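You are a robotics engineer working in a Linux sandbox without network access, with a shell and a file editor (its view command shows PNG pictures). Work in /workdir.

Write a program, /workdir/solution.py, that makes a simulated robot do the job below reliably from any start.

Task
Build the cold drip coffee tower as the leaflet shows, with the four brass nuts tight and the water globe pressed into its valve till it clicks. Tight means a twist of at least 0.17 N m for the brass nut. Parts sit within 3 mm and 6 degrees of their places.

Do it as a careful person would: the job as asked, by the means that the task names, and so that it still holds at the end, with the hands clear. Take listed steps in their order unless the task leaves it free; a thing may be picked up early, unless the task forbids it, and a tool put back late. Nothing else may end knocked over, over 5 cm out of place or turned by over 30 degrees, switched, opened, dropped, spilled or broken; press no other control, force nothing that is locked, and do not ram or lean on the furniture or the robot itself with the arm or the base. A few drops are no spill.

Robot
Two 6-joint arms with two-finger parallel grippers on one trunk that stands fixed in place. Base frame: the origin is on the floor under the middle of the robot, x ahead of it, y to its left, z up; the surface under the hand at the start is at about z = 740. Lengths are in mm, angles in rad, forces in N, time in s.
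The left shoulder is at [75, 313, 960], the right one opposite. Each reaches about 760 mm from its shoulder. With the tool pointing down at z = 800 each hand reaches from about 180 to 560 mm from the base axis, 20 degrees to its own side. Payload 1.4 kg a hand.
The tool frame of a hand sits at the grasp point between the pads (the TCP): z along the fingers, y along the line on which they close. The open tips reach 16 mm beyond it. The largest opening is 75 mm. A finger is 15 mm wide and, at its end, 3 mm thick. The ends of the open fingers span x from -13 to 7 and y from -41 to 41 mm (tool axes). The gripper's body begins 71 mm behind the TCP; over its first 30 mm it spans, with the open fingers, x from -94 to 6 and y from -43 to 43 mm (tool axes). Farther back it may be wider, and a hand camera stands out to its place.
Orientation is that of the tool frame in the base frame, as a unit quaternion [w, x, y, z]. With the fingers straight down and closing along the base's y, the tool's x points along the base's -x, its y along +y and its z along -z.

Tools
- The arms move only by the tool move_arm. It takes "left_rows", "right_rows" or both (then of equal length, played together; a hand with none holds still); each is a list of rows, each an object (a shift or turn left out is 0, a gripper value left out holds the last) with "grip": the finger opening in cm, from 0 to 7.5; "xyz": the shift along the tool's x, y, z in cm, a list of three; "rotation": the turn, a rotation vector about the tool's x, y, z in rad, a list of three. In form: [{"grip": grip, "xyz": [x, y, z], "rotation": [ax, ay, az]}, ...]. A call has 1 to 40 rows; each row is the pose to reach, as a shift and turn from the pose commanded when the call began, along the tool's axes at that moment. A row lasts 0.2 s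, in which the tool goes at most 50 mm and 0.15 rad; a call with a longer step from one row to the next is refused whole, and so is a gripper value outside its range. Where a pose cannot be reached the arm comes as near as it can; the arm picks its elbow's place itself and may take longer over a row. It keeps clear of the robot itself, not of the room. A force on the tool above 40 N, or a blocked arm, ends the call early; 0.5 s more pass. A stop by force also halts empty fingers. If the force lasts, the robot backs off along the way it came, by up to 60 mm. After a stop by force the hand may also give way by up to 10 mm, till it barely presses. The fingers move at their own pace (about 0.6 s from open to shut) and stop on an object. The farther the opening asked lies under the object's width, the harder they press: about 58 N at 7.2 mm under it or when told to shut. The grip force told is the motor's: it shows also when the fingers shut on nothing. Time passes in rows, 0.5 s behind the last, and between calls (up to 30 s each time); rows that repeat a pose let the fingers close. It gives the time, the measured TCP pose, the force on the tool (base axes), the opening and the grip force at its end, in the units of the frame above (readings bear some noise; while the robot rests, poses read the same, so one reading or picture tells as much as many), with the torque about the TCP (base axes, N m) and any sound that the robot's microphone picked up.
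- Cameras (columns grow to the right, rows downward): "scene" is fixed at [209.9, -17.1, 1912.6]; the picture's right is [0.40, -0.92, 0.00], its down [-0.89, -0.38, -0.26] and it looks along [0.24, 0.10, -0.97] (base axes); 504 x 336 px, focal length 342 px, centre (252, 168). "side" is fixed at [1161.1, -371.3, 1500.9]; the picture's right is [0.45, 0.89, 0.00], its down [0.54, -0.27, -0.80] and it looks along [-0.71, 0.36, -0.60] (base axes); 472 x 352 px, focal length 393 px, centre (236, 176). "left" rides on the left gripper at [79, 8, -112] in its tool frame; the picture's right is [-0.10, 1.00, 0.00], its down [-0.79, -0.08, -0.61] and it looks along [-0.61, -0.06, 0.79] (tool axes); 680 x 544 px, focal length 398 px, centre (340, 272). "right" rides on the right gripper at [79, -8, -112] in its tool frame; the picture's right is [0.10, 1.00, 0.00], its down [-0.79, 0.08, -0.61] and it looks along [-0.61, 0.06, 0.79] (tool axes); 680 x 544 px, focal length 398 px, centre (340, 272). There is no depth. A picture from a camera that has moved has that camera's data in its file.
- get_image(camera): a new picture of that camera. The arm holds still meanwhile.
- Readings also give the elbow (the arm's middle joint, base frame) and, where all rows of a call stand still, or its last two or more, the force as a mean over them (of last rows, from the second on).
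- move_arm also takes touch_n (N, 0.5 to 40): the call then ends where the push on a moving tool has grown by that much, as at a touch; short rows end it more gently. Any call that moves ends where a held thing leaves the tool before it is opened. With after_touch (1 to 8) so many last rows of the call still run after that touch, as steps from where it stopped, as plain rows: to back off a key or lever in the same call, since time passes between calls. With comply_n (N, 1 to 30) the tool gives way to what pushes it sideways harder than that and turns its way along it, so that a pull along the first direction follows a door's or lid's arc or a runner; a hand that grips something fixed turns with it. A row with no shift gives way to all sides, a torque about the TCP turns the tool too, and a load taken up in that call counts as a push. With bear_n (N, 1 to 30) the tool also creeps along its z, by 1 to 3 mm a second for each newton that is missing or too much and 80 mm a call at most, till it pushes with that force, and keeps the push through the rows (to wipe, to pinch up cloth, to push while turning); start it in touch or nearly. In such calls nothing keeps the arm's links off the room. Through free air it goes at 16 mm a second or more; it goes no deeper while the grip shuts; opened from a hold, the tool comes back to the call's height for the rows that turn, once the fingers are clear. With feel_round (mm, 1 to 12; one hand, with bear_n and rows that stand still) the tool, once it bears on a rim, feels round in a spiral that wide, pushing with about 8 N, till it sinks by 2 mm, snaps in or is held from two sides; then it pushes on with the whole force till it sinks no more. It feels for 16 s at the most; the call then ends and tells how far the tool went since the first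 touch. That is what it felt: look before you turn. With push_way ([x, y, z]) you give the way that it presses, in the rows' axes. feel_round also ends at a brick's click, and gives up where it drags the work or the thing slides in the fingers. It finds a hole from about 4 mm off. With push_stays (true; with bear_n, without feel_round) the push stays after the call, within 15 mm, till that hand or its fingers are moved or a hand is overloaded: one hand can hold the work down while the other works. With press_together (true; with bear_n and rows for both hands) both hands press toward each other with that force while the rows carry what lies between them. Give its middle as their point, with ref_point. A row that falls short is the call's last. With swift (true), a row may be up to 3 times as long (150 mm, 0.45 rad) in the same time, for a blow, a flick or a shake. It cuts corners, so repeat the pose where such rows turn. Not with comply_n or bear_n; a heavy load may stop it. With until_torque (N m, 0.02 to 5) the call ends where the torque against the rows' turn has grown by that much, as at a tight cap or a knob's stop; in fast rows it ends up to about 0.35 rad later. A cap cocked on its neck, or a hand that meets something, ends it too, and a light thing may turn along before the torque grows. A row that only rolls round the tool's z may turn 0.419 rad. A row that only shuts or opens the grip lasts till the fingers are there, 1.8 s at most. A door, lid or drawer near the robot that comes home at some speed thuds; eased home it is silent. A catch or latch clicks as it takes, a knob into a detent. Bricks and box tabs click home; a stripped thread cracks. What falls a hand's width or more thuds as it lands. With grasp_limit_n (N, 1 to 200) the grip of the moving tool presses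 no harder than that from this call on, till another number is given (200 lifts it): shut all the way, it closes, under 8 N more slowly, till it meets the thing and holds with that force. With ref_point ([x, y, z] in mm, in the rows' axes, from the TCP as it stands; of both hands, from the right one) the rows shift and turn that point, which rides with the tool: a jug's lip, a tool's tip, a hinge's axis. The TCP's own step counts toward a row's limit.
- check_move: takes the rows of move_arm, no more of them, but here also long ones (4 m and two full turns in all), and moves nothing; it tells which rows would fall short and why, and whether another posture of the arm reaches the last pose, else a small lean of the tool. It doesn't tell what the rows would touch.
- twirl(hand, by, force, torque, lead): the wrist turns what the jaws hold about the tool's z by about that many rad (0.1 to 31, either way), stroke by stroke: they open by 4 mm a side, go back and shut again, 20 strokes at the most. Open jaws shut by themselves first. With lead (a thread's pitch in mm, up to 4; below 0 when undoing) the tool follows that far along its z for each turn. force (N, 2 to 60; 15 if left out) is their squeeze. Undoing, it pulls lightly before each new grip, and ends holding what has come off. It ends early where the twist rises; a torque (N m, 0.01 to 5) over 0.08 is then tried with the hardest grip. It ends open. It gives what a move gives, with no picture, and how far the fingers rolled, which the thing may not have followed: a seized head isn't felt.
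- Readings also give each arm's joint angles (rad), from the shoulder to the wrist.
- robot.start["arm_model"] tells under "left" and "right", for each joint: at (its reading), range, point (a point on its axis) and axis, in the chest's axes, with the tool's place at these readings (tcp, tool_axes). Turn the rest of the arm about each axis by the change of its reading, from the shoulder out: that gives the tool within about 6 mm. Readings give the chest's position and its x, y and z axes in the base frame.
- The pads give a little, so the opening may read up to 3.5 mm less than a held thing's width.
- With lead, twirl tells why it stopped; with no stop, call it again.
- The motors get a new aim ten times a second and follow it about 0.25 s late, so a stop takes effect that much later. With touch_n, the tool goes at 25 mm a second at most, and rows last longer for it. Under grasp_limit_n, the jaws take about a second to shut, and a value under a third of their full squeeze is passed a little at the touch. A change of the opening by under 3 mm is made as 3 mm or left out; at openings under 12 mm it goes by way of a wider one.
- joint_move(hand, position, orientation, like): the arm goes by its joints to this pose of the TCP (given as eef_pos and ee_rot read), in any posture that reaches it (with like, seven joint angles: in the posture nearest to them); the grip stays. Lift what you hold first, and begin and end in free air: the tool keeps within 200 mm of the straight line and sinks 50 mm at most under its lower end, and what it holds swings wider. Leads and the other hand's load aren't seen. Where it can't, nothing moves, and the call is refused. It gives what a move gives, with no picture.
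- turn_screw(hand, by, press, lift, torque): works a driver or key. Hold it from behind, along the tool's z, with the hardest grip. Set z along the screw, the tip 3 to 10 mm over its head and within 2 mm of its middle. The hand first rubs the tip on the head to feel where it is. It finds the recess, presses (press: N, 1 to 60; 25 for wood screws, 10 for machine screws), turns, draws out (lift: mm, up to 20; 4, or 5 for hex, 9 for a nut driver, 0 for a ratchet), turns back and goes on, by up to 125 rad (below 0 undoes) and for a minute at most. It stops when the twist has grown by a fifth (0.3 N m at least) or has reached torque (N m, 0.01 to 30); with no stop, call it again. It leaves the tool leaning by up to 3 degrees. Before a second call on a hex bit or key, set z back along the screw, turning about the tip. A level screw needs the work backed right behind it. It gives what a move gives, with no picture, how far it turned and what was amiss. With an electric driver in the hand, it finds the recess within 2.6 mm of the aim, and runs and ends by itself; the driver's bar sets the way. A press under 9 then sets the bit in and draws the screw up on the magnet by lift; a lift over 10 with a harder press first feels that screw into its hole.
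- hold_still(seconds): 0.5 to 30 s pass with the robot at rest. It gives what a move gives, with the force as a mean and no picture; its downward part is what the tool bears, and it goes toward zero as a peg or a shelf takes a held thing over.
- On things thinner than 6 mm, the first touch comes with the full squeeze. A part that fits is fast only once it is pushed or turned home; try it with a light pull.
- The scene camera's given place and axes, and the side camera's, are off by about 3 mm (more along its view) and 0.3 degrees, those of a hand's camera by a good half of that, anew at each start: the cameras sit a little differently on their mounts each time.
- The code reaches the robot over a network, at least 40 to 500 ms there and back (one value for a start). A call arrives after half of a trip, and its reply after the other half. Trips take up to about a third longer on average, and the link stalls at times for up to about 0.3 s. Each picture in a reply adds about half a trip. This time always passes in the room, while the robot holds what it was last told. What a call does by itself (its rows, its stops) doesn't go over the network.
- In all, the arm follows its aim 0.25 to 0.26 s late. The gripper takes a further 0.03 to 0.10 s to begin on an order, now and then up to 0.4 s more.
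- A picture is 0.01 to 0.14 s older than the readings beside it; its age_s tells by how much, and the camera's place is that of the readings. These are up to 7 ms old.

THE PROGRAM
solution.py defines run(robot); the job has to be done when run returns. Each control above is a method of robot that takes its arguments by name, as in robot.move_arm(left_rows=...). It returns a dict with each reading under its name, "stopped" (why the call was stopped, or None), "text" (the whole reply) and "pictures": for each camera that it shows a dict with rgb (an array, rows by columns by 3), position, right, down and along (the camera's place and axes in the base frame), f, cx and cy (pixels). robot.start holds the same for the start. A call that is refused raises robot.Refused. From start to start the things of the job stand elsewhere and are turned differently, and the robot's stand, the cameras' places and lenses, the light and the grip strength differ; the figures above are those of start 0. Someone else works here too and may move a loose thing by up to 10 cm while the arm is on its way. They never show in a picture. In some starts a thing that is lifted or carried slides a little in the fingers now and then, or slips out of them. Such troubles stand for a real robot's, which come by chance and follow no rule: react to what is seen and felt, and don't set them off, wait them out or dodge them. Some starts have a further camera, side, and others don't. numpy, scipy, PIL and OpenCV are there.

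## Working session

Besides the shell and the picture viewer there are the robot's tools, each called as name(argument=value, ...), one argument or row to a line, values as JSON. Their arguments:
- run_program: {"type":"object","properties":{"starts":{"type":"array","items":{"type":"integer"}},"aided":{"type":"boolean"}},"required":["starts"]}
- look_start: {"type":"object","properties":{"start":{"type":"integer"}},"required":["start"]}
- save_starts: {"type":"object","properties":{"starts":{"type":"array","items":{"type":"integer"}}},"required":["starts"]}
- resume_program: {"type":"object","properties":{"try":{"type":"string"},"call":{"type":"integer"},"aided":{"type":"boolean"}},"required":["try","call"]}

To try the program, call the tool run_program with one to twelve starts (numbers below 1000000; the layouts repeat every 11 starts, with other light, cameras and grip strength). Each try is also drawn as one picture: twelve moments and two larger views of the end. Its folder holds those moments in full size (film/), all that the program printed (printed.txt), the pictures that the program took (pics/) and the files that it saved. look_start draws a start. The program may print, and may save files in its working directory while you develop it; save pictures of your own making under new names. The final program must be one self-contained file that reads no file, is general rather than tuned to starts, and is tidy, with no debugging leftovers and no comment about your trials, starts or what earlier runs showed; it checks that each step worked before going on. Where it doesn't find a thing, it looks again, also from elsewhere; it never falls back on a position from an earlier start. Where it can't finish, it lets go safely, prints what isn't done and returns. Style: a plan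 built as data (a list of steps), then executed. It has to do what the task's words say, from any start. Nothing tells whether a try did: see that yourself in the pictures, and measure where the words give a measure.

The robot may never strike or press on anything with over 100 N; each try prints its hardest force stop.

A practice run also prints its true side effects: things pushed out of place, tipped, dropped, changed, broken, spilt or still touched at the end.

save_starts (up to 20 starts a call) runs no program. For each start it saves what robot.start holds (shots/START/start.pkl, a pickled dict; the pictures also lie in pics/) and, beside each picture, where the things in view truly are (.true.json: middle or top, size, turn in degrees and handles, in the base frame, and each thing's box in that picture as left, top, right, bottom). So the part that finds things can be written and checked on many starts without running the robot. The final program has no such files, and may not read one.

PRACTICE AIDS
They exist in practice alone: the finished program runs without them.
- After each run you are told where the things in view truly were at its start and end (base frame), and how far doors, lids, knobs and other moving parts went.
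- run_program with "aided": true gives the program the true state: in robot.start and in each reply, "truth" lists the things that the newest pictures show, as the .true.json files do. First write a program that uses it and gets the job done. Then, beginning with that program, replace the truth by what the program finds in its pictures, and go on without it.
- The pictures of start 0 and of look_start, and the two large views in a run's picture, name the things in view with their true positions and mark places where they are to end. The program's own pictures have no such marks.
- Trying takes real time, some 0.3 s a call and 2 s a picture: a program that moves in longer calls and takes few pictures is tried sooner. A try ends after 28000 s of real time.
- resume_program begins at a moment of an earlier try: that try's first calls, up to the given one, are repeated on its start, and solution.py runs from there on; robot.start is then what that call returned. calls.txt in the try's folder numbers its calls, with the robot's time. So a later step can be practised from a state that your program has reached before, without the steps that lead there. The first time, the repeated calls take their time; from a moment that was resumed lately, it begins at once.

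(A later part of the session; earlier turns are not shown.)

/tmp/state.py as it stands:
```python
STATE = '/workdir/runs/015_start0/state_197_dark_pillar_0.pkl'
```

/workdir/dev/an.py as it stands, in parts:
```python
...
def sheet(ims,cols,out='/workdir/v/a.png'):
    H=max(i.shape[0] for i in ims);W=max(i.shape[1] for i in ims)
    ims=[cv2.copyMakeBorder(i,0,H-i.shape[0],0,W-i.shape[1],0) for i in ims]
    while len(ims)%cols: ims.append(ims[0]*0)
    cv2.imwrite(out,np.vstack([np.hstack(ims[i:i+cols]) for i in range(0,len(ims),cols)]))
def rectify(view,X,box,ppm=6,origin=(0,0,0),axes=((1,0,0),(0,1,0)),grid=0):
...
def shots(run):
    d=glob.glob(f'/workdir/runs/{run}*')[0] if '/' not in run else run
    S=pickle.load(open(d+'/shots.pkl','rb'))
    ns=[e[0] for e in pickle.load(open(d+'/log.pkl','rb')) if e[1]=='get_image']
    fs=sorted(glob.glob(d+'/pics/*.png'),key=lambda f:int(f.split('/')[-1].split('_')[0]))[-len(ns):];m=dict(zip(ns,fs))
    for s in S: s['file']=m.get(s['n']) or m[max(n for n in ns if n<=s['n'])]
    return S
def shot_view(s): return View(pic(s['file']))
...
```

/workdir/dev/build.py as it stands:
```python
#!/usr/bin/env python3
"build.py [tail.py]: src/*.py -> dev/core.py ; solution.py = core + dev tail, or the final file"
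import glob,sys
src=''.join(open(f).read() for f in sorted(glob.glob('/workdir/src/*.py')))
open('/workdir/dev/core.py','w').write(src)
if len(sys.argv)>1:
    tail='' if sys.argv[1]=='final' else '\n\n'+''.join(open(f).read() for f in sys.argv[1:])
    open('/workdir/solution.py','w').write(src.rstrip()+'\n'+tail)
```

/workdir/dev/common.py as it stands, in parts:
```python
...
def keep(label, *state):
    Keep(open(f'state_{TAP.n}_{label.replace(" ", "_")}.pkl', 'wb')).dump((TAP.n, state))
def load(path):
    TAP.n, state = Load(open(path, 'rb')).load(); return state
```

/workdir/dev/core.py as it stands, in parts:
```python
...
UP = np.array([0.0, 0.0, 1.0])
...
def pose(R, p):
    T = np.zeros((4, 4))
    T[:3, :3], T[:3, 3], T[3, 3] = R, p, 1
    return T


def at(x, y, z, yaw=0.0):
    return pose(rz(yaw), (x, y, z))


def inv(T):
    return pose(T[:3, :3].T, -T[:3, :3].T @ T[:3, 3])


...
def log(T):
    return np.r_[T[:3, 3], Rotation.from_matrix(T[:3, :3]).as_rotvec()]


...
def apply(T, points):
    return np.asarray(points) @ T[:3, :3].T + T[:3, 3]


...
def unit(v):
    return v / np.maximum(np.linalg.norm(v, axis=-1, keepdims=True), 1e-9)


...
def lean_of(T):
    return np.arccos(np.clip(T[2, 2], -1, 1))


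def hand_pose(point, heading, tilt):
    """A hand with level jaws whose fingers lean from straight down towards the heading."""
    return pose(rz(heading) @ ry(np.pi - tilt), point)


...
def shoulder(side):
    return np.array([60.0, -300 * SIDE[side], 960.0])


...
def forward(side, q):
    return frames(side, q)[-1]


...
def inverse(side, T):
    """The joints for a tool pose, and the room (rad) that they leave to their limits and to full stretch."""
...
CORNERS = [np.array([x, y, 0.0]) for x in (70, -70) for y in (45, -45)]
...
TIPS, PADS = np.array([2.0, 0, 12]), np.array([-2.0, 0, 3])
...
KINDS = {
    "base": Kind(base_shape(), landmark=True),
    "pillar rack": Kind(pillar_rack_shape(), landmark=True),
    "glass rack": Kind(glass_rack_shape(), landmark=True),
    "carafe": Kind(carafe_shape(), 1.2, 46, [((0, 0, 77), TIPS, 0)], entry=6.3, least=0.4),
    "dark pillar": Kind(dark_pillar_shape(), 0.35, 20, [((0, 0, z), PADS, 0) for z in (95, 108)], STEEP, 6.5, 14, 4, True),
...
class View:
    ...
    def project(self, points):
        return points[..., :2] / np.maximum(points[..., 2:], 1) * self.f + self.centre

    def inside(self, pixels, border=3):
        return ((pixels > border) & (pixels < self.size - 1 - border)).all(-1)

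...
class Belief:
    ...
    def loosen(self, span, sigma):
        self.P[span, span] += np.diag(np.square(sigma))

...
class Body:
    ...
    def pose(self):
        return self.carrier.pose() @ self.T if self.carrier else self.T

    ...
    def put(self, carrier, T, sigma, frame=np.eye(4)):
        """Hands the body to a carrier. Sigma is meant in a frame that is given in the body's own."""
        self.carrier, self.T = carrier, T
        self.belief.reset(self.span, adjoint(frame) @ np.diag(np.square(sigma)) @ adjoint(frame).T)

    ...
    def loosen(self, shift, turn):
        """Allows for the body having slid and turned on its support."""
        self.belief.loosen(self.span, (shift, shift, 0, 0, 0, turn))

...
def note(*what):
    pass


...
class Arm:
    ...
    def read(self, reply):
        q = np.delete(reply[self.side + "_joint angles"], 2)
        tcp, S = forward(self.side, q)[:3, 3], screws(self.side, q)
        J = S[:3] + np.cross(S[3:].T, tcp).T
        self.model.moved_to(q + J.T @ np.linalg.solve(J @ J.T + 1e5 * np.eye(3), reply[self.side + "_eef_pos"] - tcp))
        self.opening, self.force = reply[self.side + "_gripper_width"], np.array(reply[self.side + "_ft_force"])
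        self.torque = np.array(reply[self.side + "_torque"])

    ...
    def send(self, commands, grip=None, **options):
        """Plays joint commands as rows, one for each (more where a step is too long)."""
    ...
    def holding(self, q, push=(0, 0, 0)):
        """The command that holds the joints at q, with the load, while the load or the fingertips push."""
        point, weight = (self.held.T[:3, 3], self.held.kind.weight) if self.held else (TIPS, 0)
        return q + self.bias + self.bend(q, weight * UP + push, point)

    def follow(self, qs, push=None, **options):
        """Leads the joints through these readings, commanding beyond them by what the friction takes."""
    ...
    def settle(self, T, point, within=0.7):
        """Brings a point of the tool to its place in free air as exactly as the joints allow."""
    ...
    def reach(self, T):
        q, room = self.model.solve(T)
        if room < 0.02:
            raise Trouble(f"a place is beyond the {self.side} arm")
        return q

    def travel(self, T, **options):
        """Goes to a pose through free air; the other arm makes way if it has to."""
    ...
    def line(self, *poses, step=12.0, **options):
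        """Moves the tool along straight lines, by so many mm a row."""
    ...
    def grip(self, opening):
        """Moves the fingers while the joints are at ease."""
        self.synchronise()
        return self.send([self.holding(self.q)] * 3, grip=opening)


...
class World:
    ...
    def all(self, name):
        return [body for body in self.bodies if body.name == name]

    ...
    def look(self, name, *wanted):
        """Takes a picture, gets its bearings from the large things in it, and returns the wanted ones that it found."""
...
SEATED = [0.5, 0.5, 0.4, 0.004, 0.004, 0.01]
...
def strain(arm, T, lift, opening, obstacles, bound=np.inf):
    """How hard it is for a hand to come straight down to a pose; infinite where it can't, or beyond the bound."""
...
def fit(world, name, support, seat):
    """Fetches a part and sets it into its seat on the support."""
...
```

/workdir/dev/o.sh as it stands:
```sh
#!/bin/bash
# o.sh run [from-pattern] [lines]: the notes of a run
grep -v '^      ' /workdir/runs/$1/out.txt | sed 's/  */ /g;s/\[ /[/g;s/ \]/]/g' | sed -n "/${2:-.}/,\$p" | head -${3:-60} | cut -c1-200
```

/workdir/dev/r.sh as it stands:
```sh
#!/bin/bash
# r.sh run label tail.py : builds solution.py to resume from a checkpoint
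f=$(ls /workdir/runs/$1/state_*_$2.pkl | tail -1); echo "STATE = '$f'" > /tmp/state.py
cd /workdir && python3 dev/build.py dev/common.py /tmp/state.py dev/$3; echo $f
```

View /workdir/runs/016_start0/film.png

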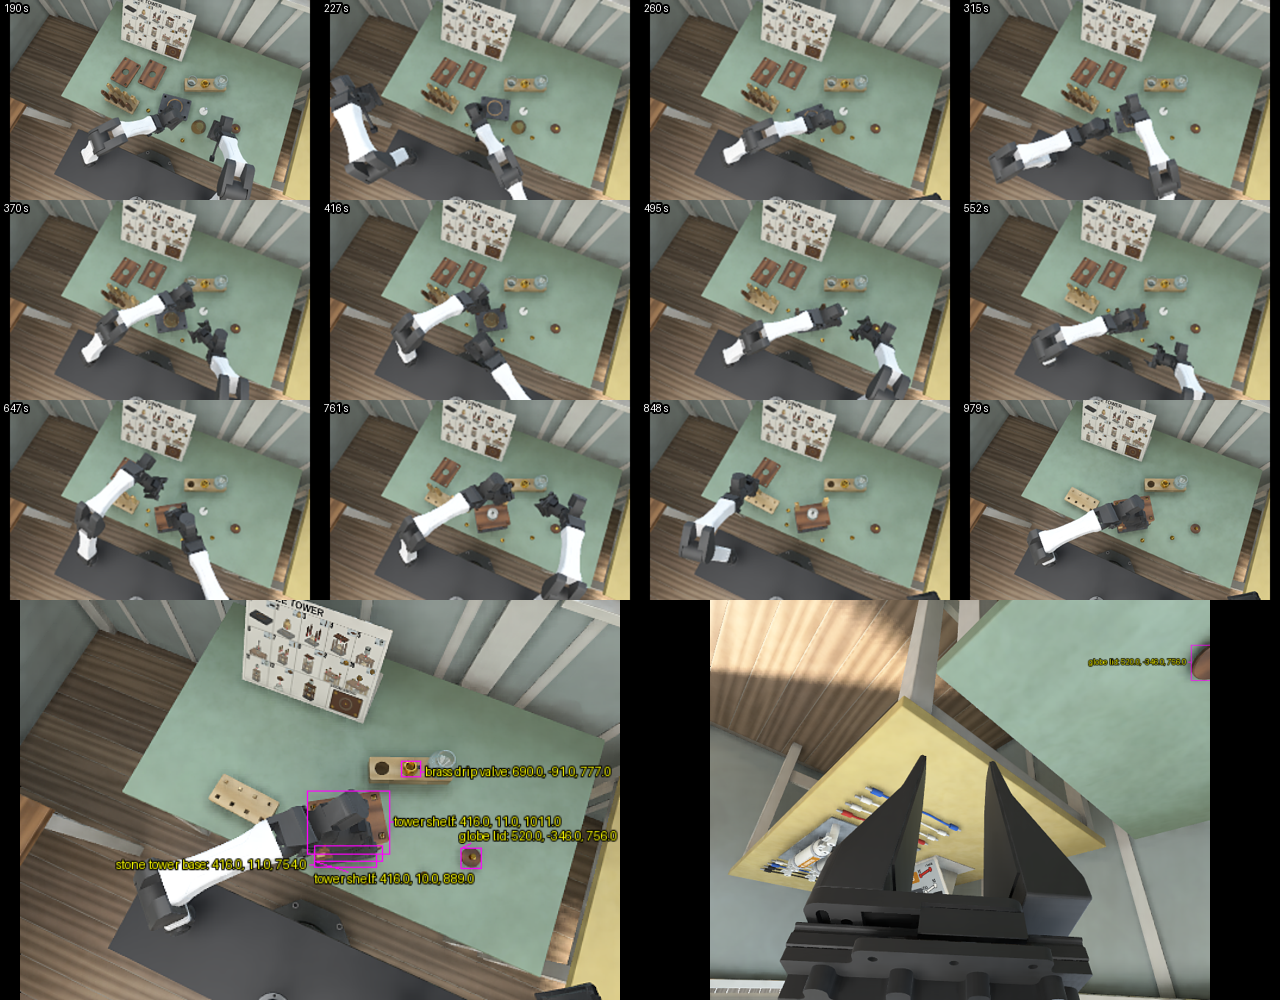

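```bash
cd /workdir; dev/o.sh 016_start0 . 200; grep -c ' NO ' runs/016_start0/out.txt; grep -c ' ok ' runs/016_start0/out.txt
```

```text
[197 t0] fit dark pillar left 0.37 23.0
[202 t403] pick miss [0.52 -0.27 0.45] [-0.08 -0.22 0.05]
[203 t404] closed 19.1 [0.48 -0.31 0.58] [-0.07 -0.12 0.05]
[204 t407] lifted 19.1 [-0.3 0.2 -2.9]
[214 t425] aligned [0.82 1.2 -0.51] [0.18 -0.07 -0.07]
[218 t436] gap [-0.35 -0.25 1.67] [-0.05 -0.19 -0.14] [-0.5 -0.6 2.1]
[219 t438] gap [0.52 -0.35 0.18] [0.04 -0.27 0.08] [-0.7 0.6 1.4]
[220 t439] gap [-0.4 -0.32 0.46] [0.13 -0.28 0.14] [-0.9 0.6 -0.7]
[224 t443] placed dark pillar [-0.04 -0.06 0.76] [0.04 -0.11 0.12]
[224 t443] fit dark pillar left 0.44 30.0
[229 t453] pick miss [-1.05 0.41 0.53] [0.12 0.09 -0.09]
[232 t459] closed 19.1 [-0.18 -0.06 0.5] [-0.02 -0.02 -0.13]
[233 t461] lifted 19.1 [-0.5 -1.2 -2.6]
[244 t492] aligned [1.07 -1.03 -1.37] [-0.22 -0.18 -0.28]
[248 t502] gap [-0.61 0.24 2.13] [0.11 0.09 -0.05] [4.3 -4.1 1.4]
[249 t505] gap [0.79 -0.22 0.38] [-0.05 0.1 -0.08] [-3.8 4.5 -0.3]
[250 t506] gap [-0.06 0.38 0.84] [0.09 0.13 0.] [-2.4 2.4 -2.1]
[254 t510] placed dark pillar [0.13 0.24 0.24] [0.03 0.01 0.25]
[254 t510] fit dark pillar left 0.36 23.0
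[259 t521] pick miss [-1.15 -1.07 -0.45] [0.26 -0.1 0.18]
[261 t524] closed 19.1 [-0.6 -0.09 -0.] [-0.19 -0.03 -0.08]
[262 t527] lifted 19.1 [-0.2 0.7 -2.9]
[270 t542] aligned [2. 0.36 -0.] [0.03 -0.1 -0.51]
[274 t552] gap [1.05 0.31 0.48] [-0.12 -0.13 -0.12] [0.4 0. 1.9]
[275 t555] gap [1.69 -0.1 0.14] [-0.09 -0.21 -0.17] [0.9 2.4 0.8]
[276 t556] gap [1.68 0.61 0.67] [0.1 -0.25 -0.22] [1.8 -1. -0.5]
[280 t560] placed dark pillar [0.03 -0.29 0.39] [-0.24 0. 0.03]
[280 t560] fit shelf left 0.45 37.0
[285 t570] pick miss [-3.46 -0.63 -1.84] [0.14 -0.47 -0.09]
[287 t574] closed 40.7 [-0.74 -0.47 0.15] [-0.05 -0.11 -0.01]
[288 t577] lifted 40.7 [0.6 -0.2 -3.8]
[296 t589] aligned [0.12 -0.82 0.13] [-0.01 -0.05 0.02]
[297 t592] gap [0.32 0.54 1.05] [0.04 -0.19 0.12] [0.6 -0.4 0.6]
[298 t595] gap [-0.17 0.66 0.07] [-0.11 0.01 0.31] [-3.6 1. 0.1]
[299 t596] gap [0.18 0.04 0.25] [0.03 0.01 0.25] [-2.2 1.8 -2.3]
[303 t598] placed shelf [0.32 -0.37 0.52] [-0.15 -0. -0.02]
[303 t598] fit cup right 0.57 58.0
[309 t616] pick miss [-1.51 -0.23 -0.83] [-0.25 -0.03 -0.41]
[312 t623] closed 53.3 [-0.25 0.45 0.38] [-0.28 0.04 -0.02]
[313 t626] lifted 53.3 [-1. 0. -3.9]
[323 t647] aligned [-0.62 -1.25 -0.5] [-0.15 0.01 0.22]
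[327 t659] gap [-0.52 0.31 1.39] [0.36 0.03 0.06] [1.1 -0.9 1.9]
[328 t662] gap [0.87 -0.25 0.01] [0.05 -0.03 -0.04] [4.6 3.8 0.2]
[329 t663] gap [0.54 0.15 0.33] [0.13 0.06 -0.07] [0. 0.9 -0.2]
[333 t666] placed cup [-0.01 -0.17 -0.11] [0.01 0. -0.16]
[333 t666] fit filter right 0.41 44.0
[338 t674] pick miss [-0.87 0.31 -0.76] [-0.12 -0.03 -0.08]
[339 t675] closed 12.4 [-1.18 -0.5 -0.98] [-0.04 -0.02 0.1]
[340 t680] lifted 12.4 [-0.8 0.6 -3.9]
[351 t705] aligned [-0.86 1.47 -1.06] [0.11 0.38 0.18]
[355 t719] gap [1.37 -0.15 2.5] [-0.09 -0.07 -0.18] [-0.1 0.6 1.9]
[356 t722] gap [1.14 0.3 -0.09] [0.11 0.08 -0.06] [-0.5 0.4 -0.7]
[357 t723] gap [1.81 0.26 0.29] [0.12 -0.05 -0.08] [-0.5 -0.5 -0.1]
[361 t726] placed filter [1.39 0.58 -0.39] [0.12 -0.13 0.04]
[361 t726] fit pale pillar left 0.64 51.0
[366 t733] pick miss [1.94 -0.43 1.1] [-0.05 0.6 0.19]
[370 t742] closed 19.1 [0.07 -0.61 0.52] [-0. -0.1 -0.22]
[371 t744] lifted 19.1 [1. -1. -3.4]
[381 t768] aligned [1.5 0.25 -1.6] [-0.16 -0.15 -0.3]
[385 t779] gap [0.06 -0.17 1.64] [0.11 0.02 0.02] [0.6 -1.2 1.6]
[386 t781] gap [0.91 -0.92 -0.43] [-0.26 -0.02 0.02] [-4.3 2.8 -1.]
[387 t782] gap [0.56 -0.78 0.26] [-0.13 0.05 0.05] [-0.2 0. -0.3]
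[391 t786] placed pale pillar [0.13 -0.47 -0.03] [0.08 0.04 -0.04]
[391 t786] fit pale pillar left 0.5 30.0
[396 t796] pick miss [-0.07 -0.61 0.05] [0.19 0.09 -0.1]
[397 t797] closed 19.1 [-0.21 -0.68 -0.44] [0.21 0.07 0.03]
[398 t799] lifted 19.1 [-2. -0.2 -4.1]
[408 t817] aligned [0.82 0.27 -0.03] [0.09 -0.18 -0.15]
[409 t820] gap [-0.05 -0.23 1.39] [-0.04 0.19 0.06] [3.8 -1.8 1.8]
[410 t822] gap [0.54 -0.11 -0.55] [-0.17 -0.06 0.01] [-2.1 2.2 0.1]
[411 t823] gap [-0.24 0.13 0.15] [0.04 -0.07 0.11] [1.8 0.2 0.4]
[415 t827] placed pale pillar [-0.12 0.31 -0.27] [0.05 -0.03 0.19]
[415 t827] fit pale pillar left 0.55 44.0
[420 t836] pick miss [0.2 -0.13 0.38] [-0.11 0.07 -0.1]
[421 t838] closed 19.1 [0.08 -0.48 0.26] [-0.17 -0.04 -0.07]
[422 t840] lifted 19.1 [-0.9 -1. -3.6]
[433 t873] aligned [0.87 0.09 -1.02] [0.09 0.05 -0.21]
[434 t876] gap [-1.34 -0.3 1.3] [0. 0.22 0.23] [-0.1 -1.1 0.9]
[435 t878] gap [-0.01 -0.37 -0.61] [-0.2 0.02 0.16] [1.6 -2.4 3.4]
[436 t879] gap [1.01 -0.06 -0.25] [-0.17 0.12 0.07] [-0.7 1.6 -1.6]
[440 t883] placed pale pillar [-0.3 -0.13 0.05] [0.2 -0.05 0.28]
[440 t883] fit pale pillar left 0.44 30.0
[445 t892] pick miss [0.23 -0.87 -0.44] [-0.03 -0.09 -0.08]
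[446 t894] closed 19.1 [-0.08 -1.76 -0.22] [-0.05 -0.06 0.16]
[447 t896] lifted 19.1 [0.5 -0.1 -2.4]
[456 t911] aligned [0.21 -0.36 -0.6] [-0.12 -0.04 0.03]
[457 t914] gap [-0.02 -0.1 0.61] [0.22 0.16 0.1] [3.7 -2. 2.3]
[458 t916] gap [-0.56 -0.46 -0.32] [-0.01 0.08 0.03] [-0.5 0.6 1.6]
[459 t917] gap [-0.57 -0.3 -0.12] [0.01 0.16 0.02] [0.1 0.5 -0.9]
[463 t921] placed pale pillar [-0.31 -0.25 -0.24] [0.03 0.02 -0.14]
[463 t921] fit shelf left 0.45 37.0
[468 t932] pick miss [2.86 -0.86 -1.19] [-0.09 0.68 0.1]
[472 t941] closed 40.7 [-0.24 0.99 0.42] [0.11 -0.23 -0.03]
[473 t944] lifted 40.7 [1.7 0.4 -4.2]
[483 t967] aligned [-0.81 0.65 -0.5] [-0.01 0.2 -0.21]
[485 t973] gap [-0.03 -0.15 2.47] [-0.12 0.11 0.14] [6.7 -5.2 2.4]
[486 t976] gap [0. -0.08 0.67] [-0.01 0.01 0.11] [1.3 0.1 -0.9]
[487 t976] gap [-0.02 -0.11 1.14] [-0.1 0.06 0.14] [1.4 -2.4 0.9]
[491 t979] placed shelf [-0.11 -0.33 0.03] [0.05 0.08 0.1]
15
392
```

```bash
cd /workdir/dev; export OMP_NUM_THREADS=1 OPENBLAS_NUM_THREADS=1; cat s.py; cat an.py; grep -n ' NO ' ../runs/016_start0/out.txt; ls ../runs/016_start0/; python3 s.py 016_start0 486 491 1 2
```

```text
#!/usr/bin/env python3
"s.py run first last [scale] [cols] [plain]: the pictures of these calls with the fitted edges"
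from an import *
import sys
run,a,b=sys.argv[1],int(sys.argv[2]),int(sys.argv[3]);sc=float(sys.argv[4]) if len(sys.argv)>4 else .9;cols=int(sys.argv[5]) if len(sys.argv)>5 else 3
S=shots('/workdir/runs/'+run);ims=[]
for n,f in files(run).items():
    if a<=n<=b:
        im=cv2.resize(cv2.imread(f),None,fx=sc,fy=sc,interpolation=cv2.INTER_CUBIC);t=''
        for s in S:
            if s['file']==f:
                t+=f" {s['name'][:6]}{s['score']:.2f}"
                for p in s['px'] if len(sys.argv)<7 else []: cv2.circle(im,tuple(np.round(((p+.5)*sc-.5)*16).astype(int)),10,(255,0,255) if s['ok'] else (0,0,255),-1,cv2.LINE_AA,4)
        cv2.putText(im,f'{n} {f.split("_")[-1][0]}'+t,(2,im.shape[0]-6),0,.42,(0,255,255));ims.append(im)
sheet(ims,min(cols,len(ims)))
from core import *
import pickle,json,glob,time
np.set_printoptions(precision=3,suppress=True,linewidth=170)
def cam_pose(p): return pose(Rotation.from_matrix(np.array([p['right'],p['down'],p['along']]).T).as_matrix(),p['position'])
def pic(f):
    p=json.load(open(f[:-3]+'json'));p['rgb']=np.ascontiguousarray(cv2.imread(f)[:,:,::-1]);return p
def truth(tr,name,j=0,z=740):
    t=[t for t in tr if t['name']==name][j];return at(*t['centre'][:2],z,np.radians(t['yaw']))
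def start_truth(s):
    T={}
    for f in sorted(glob.glob(f'/workdir/shots/{s%11}/pics/*.true.json'))[::-1]:
        for t in json.load(open(f))['things']: T.setdefault((t['name'],tuple(t['centre'])),t)
    return list(T.values())
def draw(view,items,sc=2,im=None,screens=(),col=(255,0,255)):
    im=cv2.resize(view.rgb[:,:,::-1],None,fx=sc,fy=sc,interpolation=cv2.INTER_CUBIC) if im is None else im
    for sh,X in items:
        for u in view.trace(view.visible(sh,X,screens),X)[0]: cv2.circle(im,tuple(np.round(((u+.5)*sc-.5)*16).astype(int)),12,col,-1,cv2.LINE_AA,4)
    return im
def sheet(ims,cols,out='/workdir/v/a.png'):
    H=max(i.shape[0] for i in ims);W=max(i.shape[1] for i in ims)
    ims=[cv2.copyMakeBorder(i,0,H-i.shape[0],0,W-i.shape[1],0) for i in ims]
    while len(ims)%cols: ims.append(ims[0]*0)
    cv2.imwrite(out,np.vstack([np.hstack(ims[i:i+cols]) for i in range(0,len(ims),cols)]))
def rectify(view,X,box,ppm=6,origin=(0,0,0),axes=((1,0,0),(0,1,0)),grid=0):
    xs=np.arange(box[0],box[1],1/ppm);ys=np.arange(box[3],box[2],-1/ppm);G=np.stack(np.meshgrid(xs,ys),-1).reshape(-1,2)
    M=view.project(apply(X,G@np.array(axes,float)+origin)).reshape(len(ys),len(xs),2).astype(np.float32)
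    im=cv2.remap(np.ascontiguousarray(view.rgb[:,:,::-1]),M[...,0],M[...,1],cv2.INTER_CUBIC)
    if grid:
        for y in range(int(np.ceil(box[2]/grid))*grid,box[3],grid):
            r=int((box[3]-y)*ppm);im[r:r+1,::6]=(0,0,255);cv2.putText(im,str(y),(0,r),0,.4,(0,0,255))
        for x in range(int(np.ceil(box[0]/grid))*grid,box[1],grid): im[::6,int((x-box[0])*ppm)]=(0,0,255)
    return im
def edge_score(v,sh,X,screens=()):
    e=v.visible(sh,X,screens)
    if len(e)==0: return 0,0
    d,w=v.match(*v.trace(e,X),2);return np.sum(w*np.exp(-d*d/(2*.6**2))),len(e)
def tune(make,p,views,keys=None,steps=(1,.5,.25,.1),sig=(3,3,.3,.003,.003,.05)):
    "views: [view, X, screens]"
    exp0=[e[1].copy() for e in views]
    def tot(p):
        sh=make(**p);a=np.sum([edge_score(v,sh,X,sc) for v,X,sc in views],0);return a[0]/a[1]
    for st in steps:
      for rep in range(2):
        sh=make(**p)
        if sig is not None:
          for e,X0 in zip(views,exp0):
            f=e[0].refine(sh,e[1],X0,np.diag(np.square(sig)),e[2],(4,3,2))
            if f: e[1]=f.X
        b=tot(p)
        for key in keys or p:
            for sg in(1,-1):
                while True:
                    q=dict(p);q[key]+=sg*st;c=tot(q)
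                    if c<=b: break
                    p,b=q,c
    print(round(b,3),{k:round(v,2) for k,v in p.items()},flush=True)
    return p
def shots(run):
    d=glob.glob(f'/workdir/runs/{run}*')[0] if '/' not in run else run
    S=pickle.load(open(d+'/shots.pkl','rb'))
    ns=[e[0] for e in pickle.load(open(d+'/log.pkl','rb')) if e[1]=='get_image']
    fs=sorted(glob.glob(d+'/pics/*.png'),key=lambda f:int(f.split('/')[-1].split('_')[0]))[-len(ns):];m=dict(zip(ns,fs))
    for s in S: s['file']=m.get(s['n']) or m[max(n for n in ns if n<=s['n'])]
    return S
def shot_view(s): return View(pic(s['file']))
def shot_screens(s): return [(Solid(p.astype(float)),T) for p,T in s['screens']]
def crop(s,size=300,over=True,shape=None,X=None,pad=1.25):
    v=shot_view(s);X=s['X'] if X is None else X;sh=shape or KINDS[s['name']].shape
    u=v.project(apply(X,sh.skin()));c=(u.min(0)+u.max(0))/2;h=max((u.max(0)-u.min(0)).max()/2*pad,15);k=size/2/h
    M=np.array([[k,0,size/2-k*c[0]],[0,k,size/2-k*c[1]]])
    im=cv2.warpAffine(np.ascontiguousarray(v.rgb[:,:,::-1]),M,(size,size),flags=cv2.INTER_CUBIC)
    if over:
        px=s['px'] if shape is None and X is s['X'] else v.trace(v.visible(sh,X,shot_screens(s)),X)[0]
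        for p in px: cv2.circle(im,tuple(np.round(((p-c)*k+size/2)*16).astype(int)),14,(255,0,255) if s['ok'] else (0,0,255),-1,cv2.LINE_AA,4)
    cv2.putText(im,f"{s['n']} {s['cam'][0]} {s['score']:.2f}",(2,12),0,.4,(0,255,255))
    return im
def files(run):
    d='/workdir/runs/'+run;L=pickle.load(open(d+'/log.pkl','rb'));ns=[e[0] for e in L if e[1]=='get_image']
    return dict(zip(ns,sorted(glob.glob(d+'/pics/*.png'),key=lambda f:int(f.split('/')[-1].split('_')[0]))[-len(ns):]))
166:      left base NO 
182:      left base NO 
303:      left dark pillar NO 
320:      left dark pillar NO 
368:      left dark pillar NO 
399:      left dark pillar NO 
417:      left dark pillar NO 
468:      left dark pillar NO 
492:      left base NO 
494:      right base NO 
495:      right shelf NO 
496:      right base NO 
497:      right shelf NO 
498:      left base NO 
505:      right shelf NO 
calls.txt
film
film.png
log.pkl
out.txt
pics
printed.txt
shots.pkl
solution.py
state_224_dark_pillar_2.pkl
state_254_dark_pillar_1.pkl
state_280_dark_pillar_3.pkl
state_303_lower_shelf.pkl
state_333_cup.pkl
state_361_filter.pkl
state_391_pale_pillar_0.pkl
state_415_pale_pillar_2.pkl
state_440_pale_pillar_1.pkl
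state_463_pale_pillar_3.pkl
state_491_upper_shelf.pkl
```

View /workdir/v/a.png

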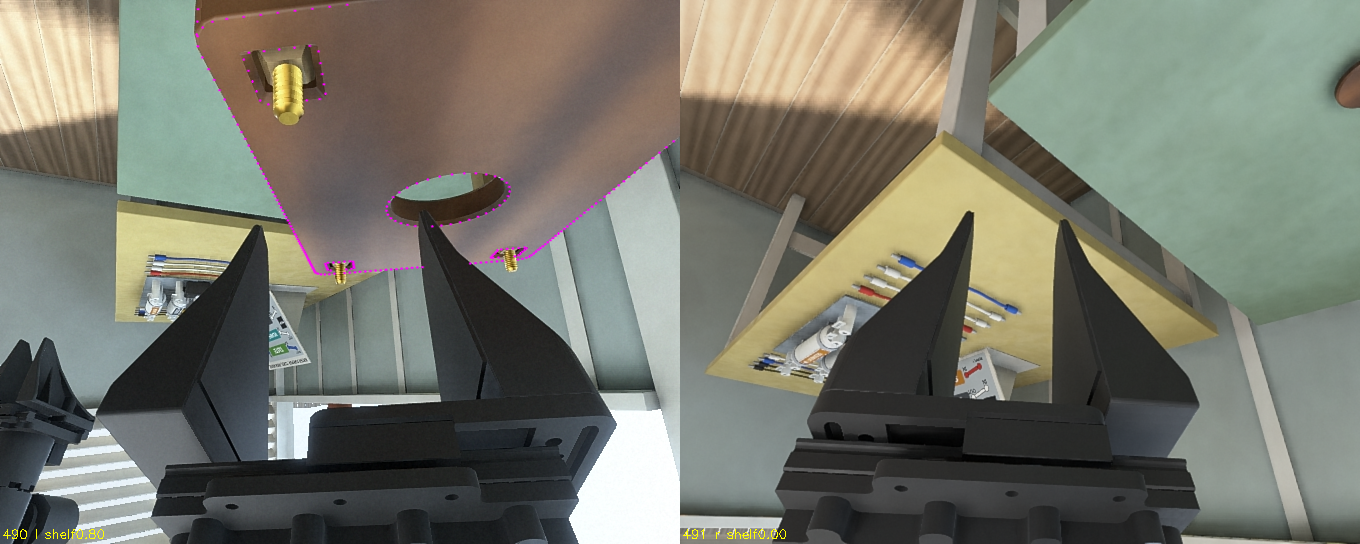

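```bash
cd /workdir/dev; export OMP_NUM_THREADS=1 OPENBLAS_NUM_THREADS=1; cat > ld.py <<'EOF'
"loads a checkpoint offline"
import glob,sys,io,contextlib
exec(open('/workdir/dev/core.py').read()); exec(open('/workdir/dev/common.py').read())
class _T: n=0; clock=0
TAP=_T()
def state(run,label): return load(sorted(glob.glob(f'/workdir/runs/{run}/state_*_{label}.pkl'))[-1])
EOF
cat > t.py <<'EOF'
exec(open('ld.py').read())
w,done=state('016_start0','upper_shelf')
for k in range(4):
    P=done[f'pale pillar {k}'].pose()@at(0,0,122); p=P[:3,3]; print(k,p)
    for arm in w.arms.values():
        rad=np.arctan2(*(p-shoulder(arm.side))[1::-1]); out=[]
        for tilt in (16,23,30,37,44,51,58,65):
            hs=np.arange(-150,151,3); 
            rooms=np.array([inverse(arm.side,hand_pose(p+7.7*UP,rad+np.radians(h),np.radians(tilt))@at(*-TIPS))[1] for h in hs])
            ok=rooms>0.1
            runs=[g for g in np.split(hs[ok],np.flatnonzero(np.diff(hs[ok])>3)+1) if len(g)]
            out.append(f'{tilt}:'+','.join(f'{g[0]}..{g[-1]}' for g in runs))
        print('  ',arm.side,round(np.linalg.norm((p-shoulder(arm.side))[:2])),' '.join(out))
EOF
python3 t.py
python3 - <<'EOF'
from an import *
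S=[s for s in shots('/workdir/runs/016_start0') if s['n']==490 and s['name']=='shelf'][0]
v=shot_view(S); X=S['X']; eye=inv(X)[:3,3]
ims=[]
for c in CORNERS:
    u=v.project(apply(X,c+[0,0,15])[None])[0]
    if v.inside(u):
        d=unit((eye-c)*(1,1,0)); side=np.cross(UP,d)
        ims.append(rectify(v,X,(-14,14,4,28),20,c,(side,UP),2))
sheet(ims,len(ims))
EOF
```

```text
0 [ 487.87  -31.13 1018.17]
   left 541 16: 23: 30: 37:-9..9 44:-39..39 51:-48..48 58:-57..57 65:-60..60
   right 505 16: 23: 30:-3..3 37:-42..42 44:-54..54 51:-60..60 58:-63..63 65:-66..66
1 [ 412.12  -79.82 1018.18]
   left 518 16: 23: 30: 37:-33..33 44:-48..48 51:-57..57 58:-60..60 65:-63..63
   right 415 16: 23:-48..48 30:-60..60 37:-66..66 44:-66..66 51:-69..69 58:-69..69 65:-69..69
2 [ 412.49   86.86 1017.93]
   left 412 16:-12..12 23:-51..51 30:-60..60 37:-66..66 44:-69..69 51:-69..69 58:-69..69 65:-69..69
   right 523 16: 23: 30: 37:-30..30 44:-45..45 51:-54..54 58:-60..60 65:-63..63
3 [ 336.7    38.11 1017.91]
   left 381 16:-39..39 23:-57..57 30:-66..66 37:-69..69 44:-69..69 51:-69..69 58:-69..69 65:-69..69
   right 437 16: 23:-42..42 30:-57..57 37:-63..63 44:-66..66 51:-69..69 58:-69..69 65:-69..69
```

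View /workdir/v/a.png

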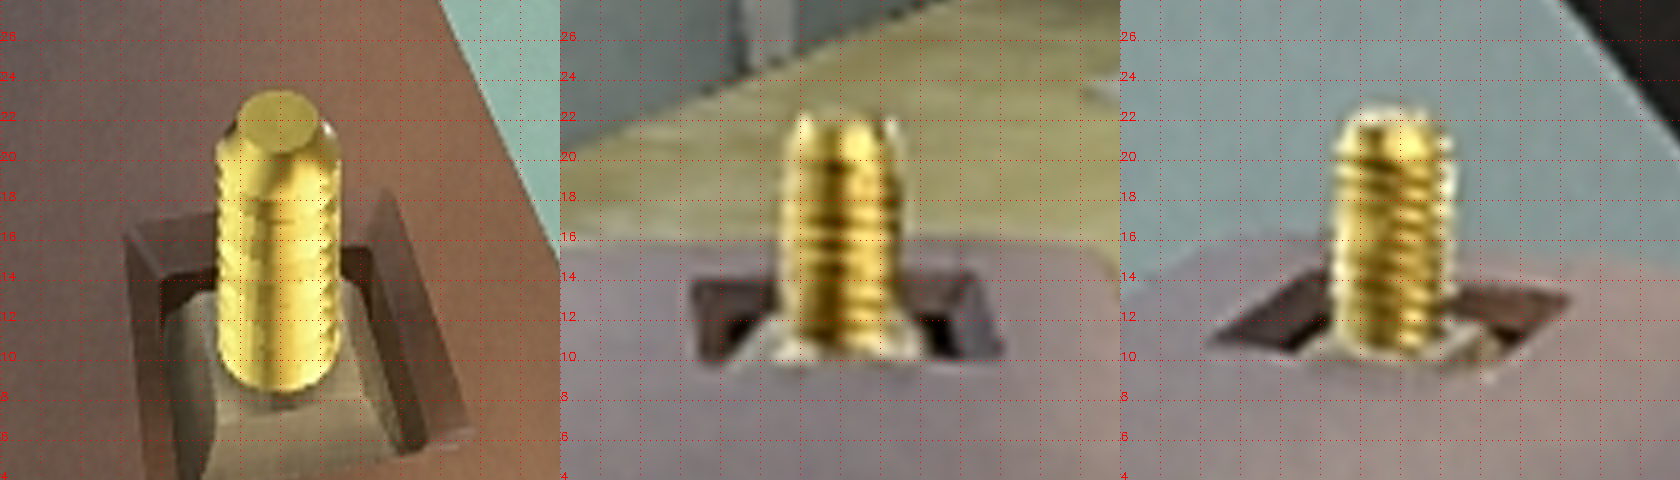

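```bash
cd /workdir; cat > src/k_nuts.py <<'EOF'


# ------------------------------------------------------------------------------------ the nuts

def swing(arm, nut, tilt, turn, lift=0.0):
    """The tool pose on a nut, with the heading turned by so much from the line of the arm."""
    point = apply(nut.pose(), (0, 0, 7.7 + lift))
    radial = np.arctan2(*(point - shoulder(arm.side))[1::-1])
    return hand_pose(point, radial + turn, tilt) @ at(*-TIPS)


def choose_swing(world, nut):
    """The arm, its tilt and the turns of its widest clockwise stroke about a nut."""
    obstacles, choices = world.obstacles(but=[nut]), []
    for arm, tilt in itertools.product(world.arms.values(), np.radians((30, 37, 44, 51, 58))):
        half = 0.0
        while half < 1.05 and all(strain(arm, swing(arm, nut, tilt, s * (half + 0.2)), 20, 40, obstacles) < np.inf for s in (1, -1)):
            half += 0.1
        choices.append((half - 0.4 * tilt, half, tilt, arm.side))
    _, half, tilt, side = max(choices)
    return world.arms[side], tilt, np.arange(half, -half - 0.01, -0.1)
EOF
cat > dev/x7.py <<'EOF'
def nut_state(arm, nut):
    F, M = arm.force, arm.torque
    lever = (forward(arm.side, arm.q)[:3, :3] @ -TIPS) / 1000
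    note('  Mz', round(float((M + np.cross(lever, F))[2]), 3), 'F', F, 'M', M, 'dq', (arm.command - arm.q) * 1000, 'at', apply(inv(nut.pose()) @ arm.pose(), TIPS), arm.opening, TAP.log[-1][3].get(arm.side + '_grip_force'), TAP.log[-1][3]['stopped'], [l for l in TAP.log[-1][3]['text'].split('\n') if 'sound' in l or 'heard' in l])
@guarded
def run(robot):
    w, done = load(STATE)
    KINDS['nut'].entry = 5
    nut = done['nut 3'] = fit(w, 'nut', done['pale pillar 3'], at(0, 0, 127)); keep('nut_set', w, done)
    arm, tilt, ts = choose_swing(w, nut); note(arm.side, np.degrees(tilt), ts)
    arm.travel(swing(arm, nut, tilt, ts[0], 25), grip=38)
    w.look(arm.side, nut); note('z', nut.T[:3, 3], np.degrees(lean_of(nut.T)))
    arm.line(swing(arm, nut, tilt, ts[0]), step=4)
    for k in range(8):
        arm.settle(swing(arm, nut, tilt, ts[0]), TIPS, 1.2); nut_state(arm, nut)
        arm.send([arm.holding(arm.q)] * 6, grip=0, grasp_limit_n=20); nut_state(arm, nut)
        for part in np.array_split(ts[1:], 3):
            arm.follow([arm.reach(swing(arm, nut, tilt, t)) for t in part], push=-1.5 * UP); nut_state(arm, nut)
        arm.grip(38)
        arm.follow([arm.reach(swing(arm, nut, tilt, t, 1)) for t in ts[::-1]]); nut_state(arm, nut)
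        w.belief.loosen(nut.span, [.2, .2, .7, .01, .01, 0]); w.look(arm.side, nut); note('z', nut.T[:3, 3], np.degrees(lean_of(nut.T)))
    keep('nut_turned', w, done)
EOF
dev/r.sh 016_start0 upper_shelf x7.py; cd dev; export OMP_NUM_THREADS=1; python3 - <<'EOF'
exec(open('ld.py').read())
w,done=state('016_start0','upper_shelf')
for k in range(4):
    nut=w.all('nut')[0]; nut.put(done[f'pale pillar {k}'],at(0,0,122),SEATED); t=time.time()
    a,tilt,ts=choose_swing(w,nut); print(k,a.side,np.degrees(tilt),ts[[0,-1]],time.time()-t)
L=pickle.load(open('/workdir/runs/016_start0/log.pkl','rb')); print(L[-5][3].keys()); print(L[-5][3]['text'])
EOF
```

```text
/workdir/runs/016_start0/state_491_upper_shelf.pkl
0 right 51.0 [ 0.8 -0.8] 0.32385873794555664
1 right 58.00000000000001 [ 1.1 -1.1] 0.5241312980651855
2 left 58.00000000000001 [ 1.1 -1.1] 0.4681673049926758
3 left 37.0 [ 1. -1.] 0.6443595886230469
dict_keys(['stopped', 'text', 'clock', 'left_eef_pos', 'left_ee_rot', 'left_ft_force', 'left_torque', 'left_gripper_width', 'left_grip_force', 'left_joint angles', 'left_elbow', 'right_eef_pos', 'right_ee_rot', 'right_ft_force', 'right_torque', 'right_gripper_width', 'right_grip_force', 'right_joint angles', 'right_elbow', "left joints allow a turn about the tool's z of", 'chest position', 'chest axes', 'truth'])
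clock: 976.5
left_eef_pos: [382.7, -9.7, 1025.3]
left_ee_rot: [0.29, 0.46, 0.828, -0.136]
left_ft_force: [1.4, -2.4, 0.9]
left_torque: [0.04, 0.09, 0.02]
left_gripper_width: 40.7
left_grip_force: 57.6
left_joint angles: [0.742, 0.257, 0.0, 1.442, 0.801, 1.449, -0.23]
left_elbow: [124.0, 240.9, 1215.1]
right_eef_pos: [221.1, -496.8, 1023.9]
right_ee_rot: [0.17, 0.419, 0.888, -0.084]
right_ft_force: [0.3, -0.4, -0.4]
right_torque: [-0.02, -0.05, 0.03]
right_gripper_width: 31.5
right_grip_force: 0.1
right_joint angles: [-0.88, -0.239, 0.0, 1.864, 1.133, 1.58, 0.002]
right_elbow: [33.1, -266.9, 1216.0]
left joints allow a turn about the tool's z of: [1.745, -2.269]
chest position: [-0.0, 0.1, 960.1]
chest axes: [[1.0, 0.0, 0.0], [0.0, 1.0, 0.0], [0.0, 0.0, 1.0]]
```

resume_program(
  try="016_start0",
  call=491,
  aided=true,
)

```text
start 0: the program ran to its end; ended at 1188 s after 96 calls; force stops 0; side effects: tower lower0 on the floor; picture: runs/017_start0/film.png
truly, at the start (base frame, mm): stone tower base middle [507.0, 21.0, 754.0], turned -82.0 degrees; amber carafe middle [440.0, -147.0, 785.0], turned -102.0 degrees; dark pillar middle [390.0, 399.0, 825.0], turned -94.0 degrees; pale pillar middle [440.0, 396.0, 825.0], turned -94.0 degrees; dark pillar middle [386.0, 349.0, 825.0], turned -94.0 degrees; pale pillar middle [436.0, 346.0, 825.0], turned -94.0 degrees; dark pillar middle [383.0, 300.0, 825.0], turned -94.0 degrees; pale pillar middle [433.0, 296.0, 825.0], turned -94.0 degrees; dark pillar middle [379.0, 250.0, 825.0], turned -94.0 degrees; pale pillar middle [429.0, 246.0, 825.0], turned -94.0 degrees; tower shelf middle [635.0, 226.0, 746.0], turned -2.0 degrees; tower shelf middle [584.0, 385.0, 746.0], turned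 -7.0 degrees; glass grounds cup middle [659.0, -15.0, 796.0], turned -68.0 degrees; white filter disc middle [544.0, -144.0, 778.0], turned -71.0 degrees; brass drip valve middle [691.0, -90.0, 777.0], turned -68.0 degrees; globe lid middle [520.0, -346.0, 756.0], turned -79.0 degrees
truly, at the end (base frame, mm): stone tower base middle [416.0, 11.0, 754.0], turned -57.0 degrees; amber carafe middle [416.0, 10.0, 808.0], turned -70.0 degrees; dark pillar middle [-129.0, 329.0, 10.0], turned -64.0 degrees; pale pillar middle [340.0, 45.0, 961.0], turned -151.0 degrees; dark pillar middle [416.0, -73.0, 829.0], turned -147.0 degrees; pale pillar middle [416.0, -73.0, 961.0], turned -147.0 degrees; dark pillar middle [416.0, 94.0, 829.0], turned -147.0 degrees; pale pillar middle [492.0, -24.0, 961.0], turned -147.0 degrees; dark pillar middle [492.0, -24.0, 829.0], turned -147.0 degrees; pale pillar middle [416.0, 94.0, 961.0], turned -147.0 degrees; tower shelf middle [416.0, 10.0, 889.0], turned -57.0 degrees; tower shelf middle [416.0, 10.0, 1011.0], turned -57.0 degrees; glass grounds cup middle [416.0, 11.0, 911.0], turned -40.0 degrees; white filter disc middle [416.0, 10.0, 936.0], turned -38.0 degrees; brass drip valve middle [690.0, -90.0, 777.0], turned -67.0 degrees; globe lid middle [520.0, -346.0, 756.0], turned -79.0 degrees
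calls 587 clock 1187.6 real 701
```

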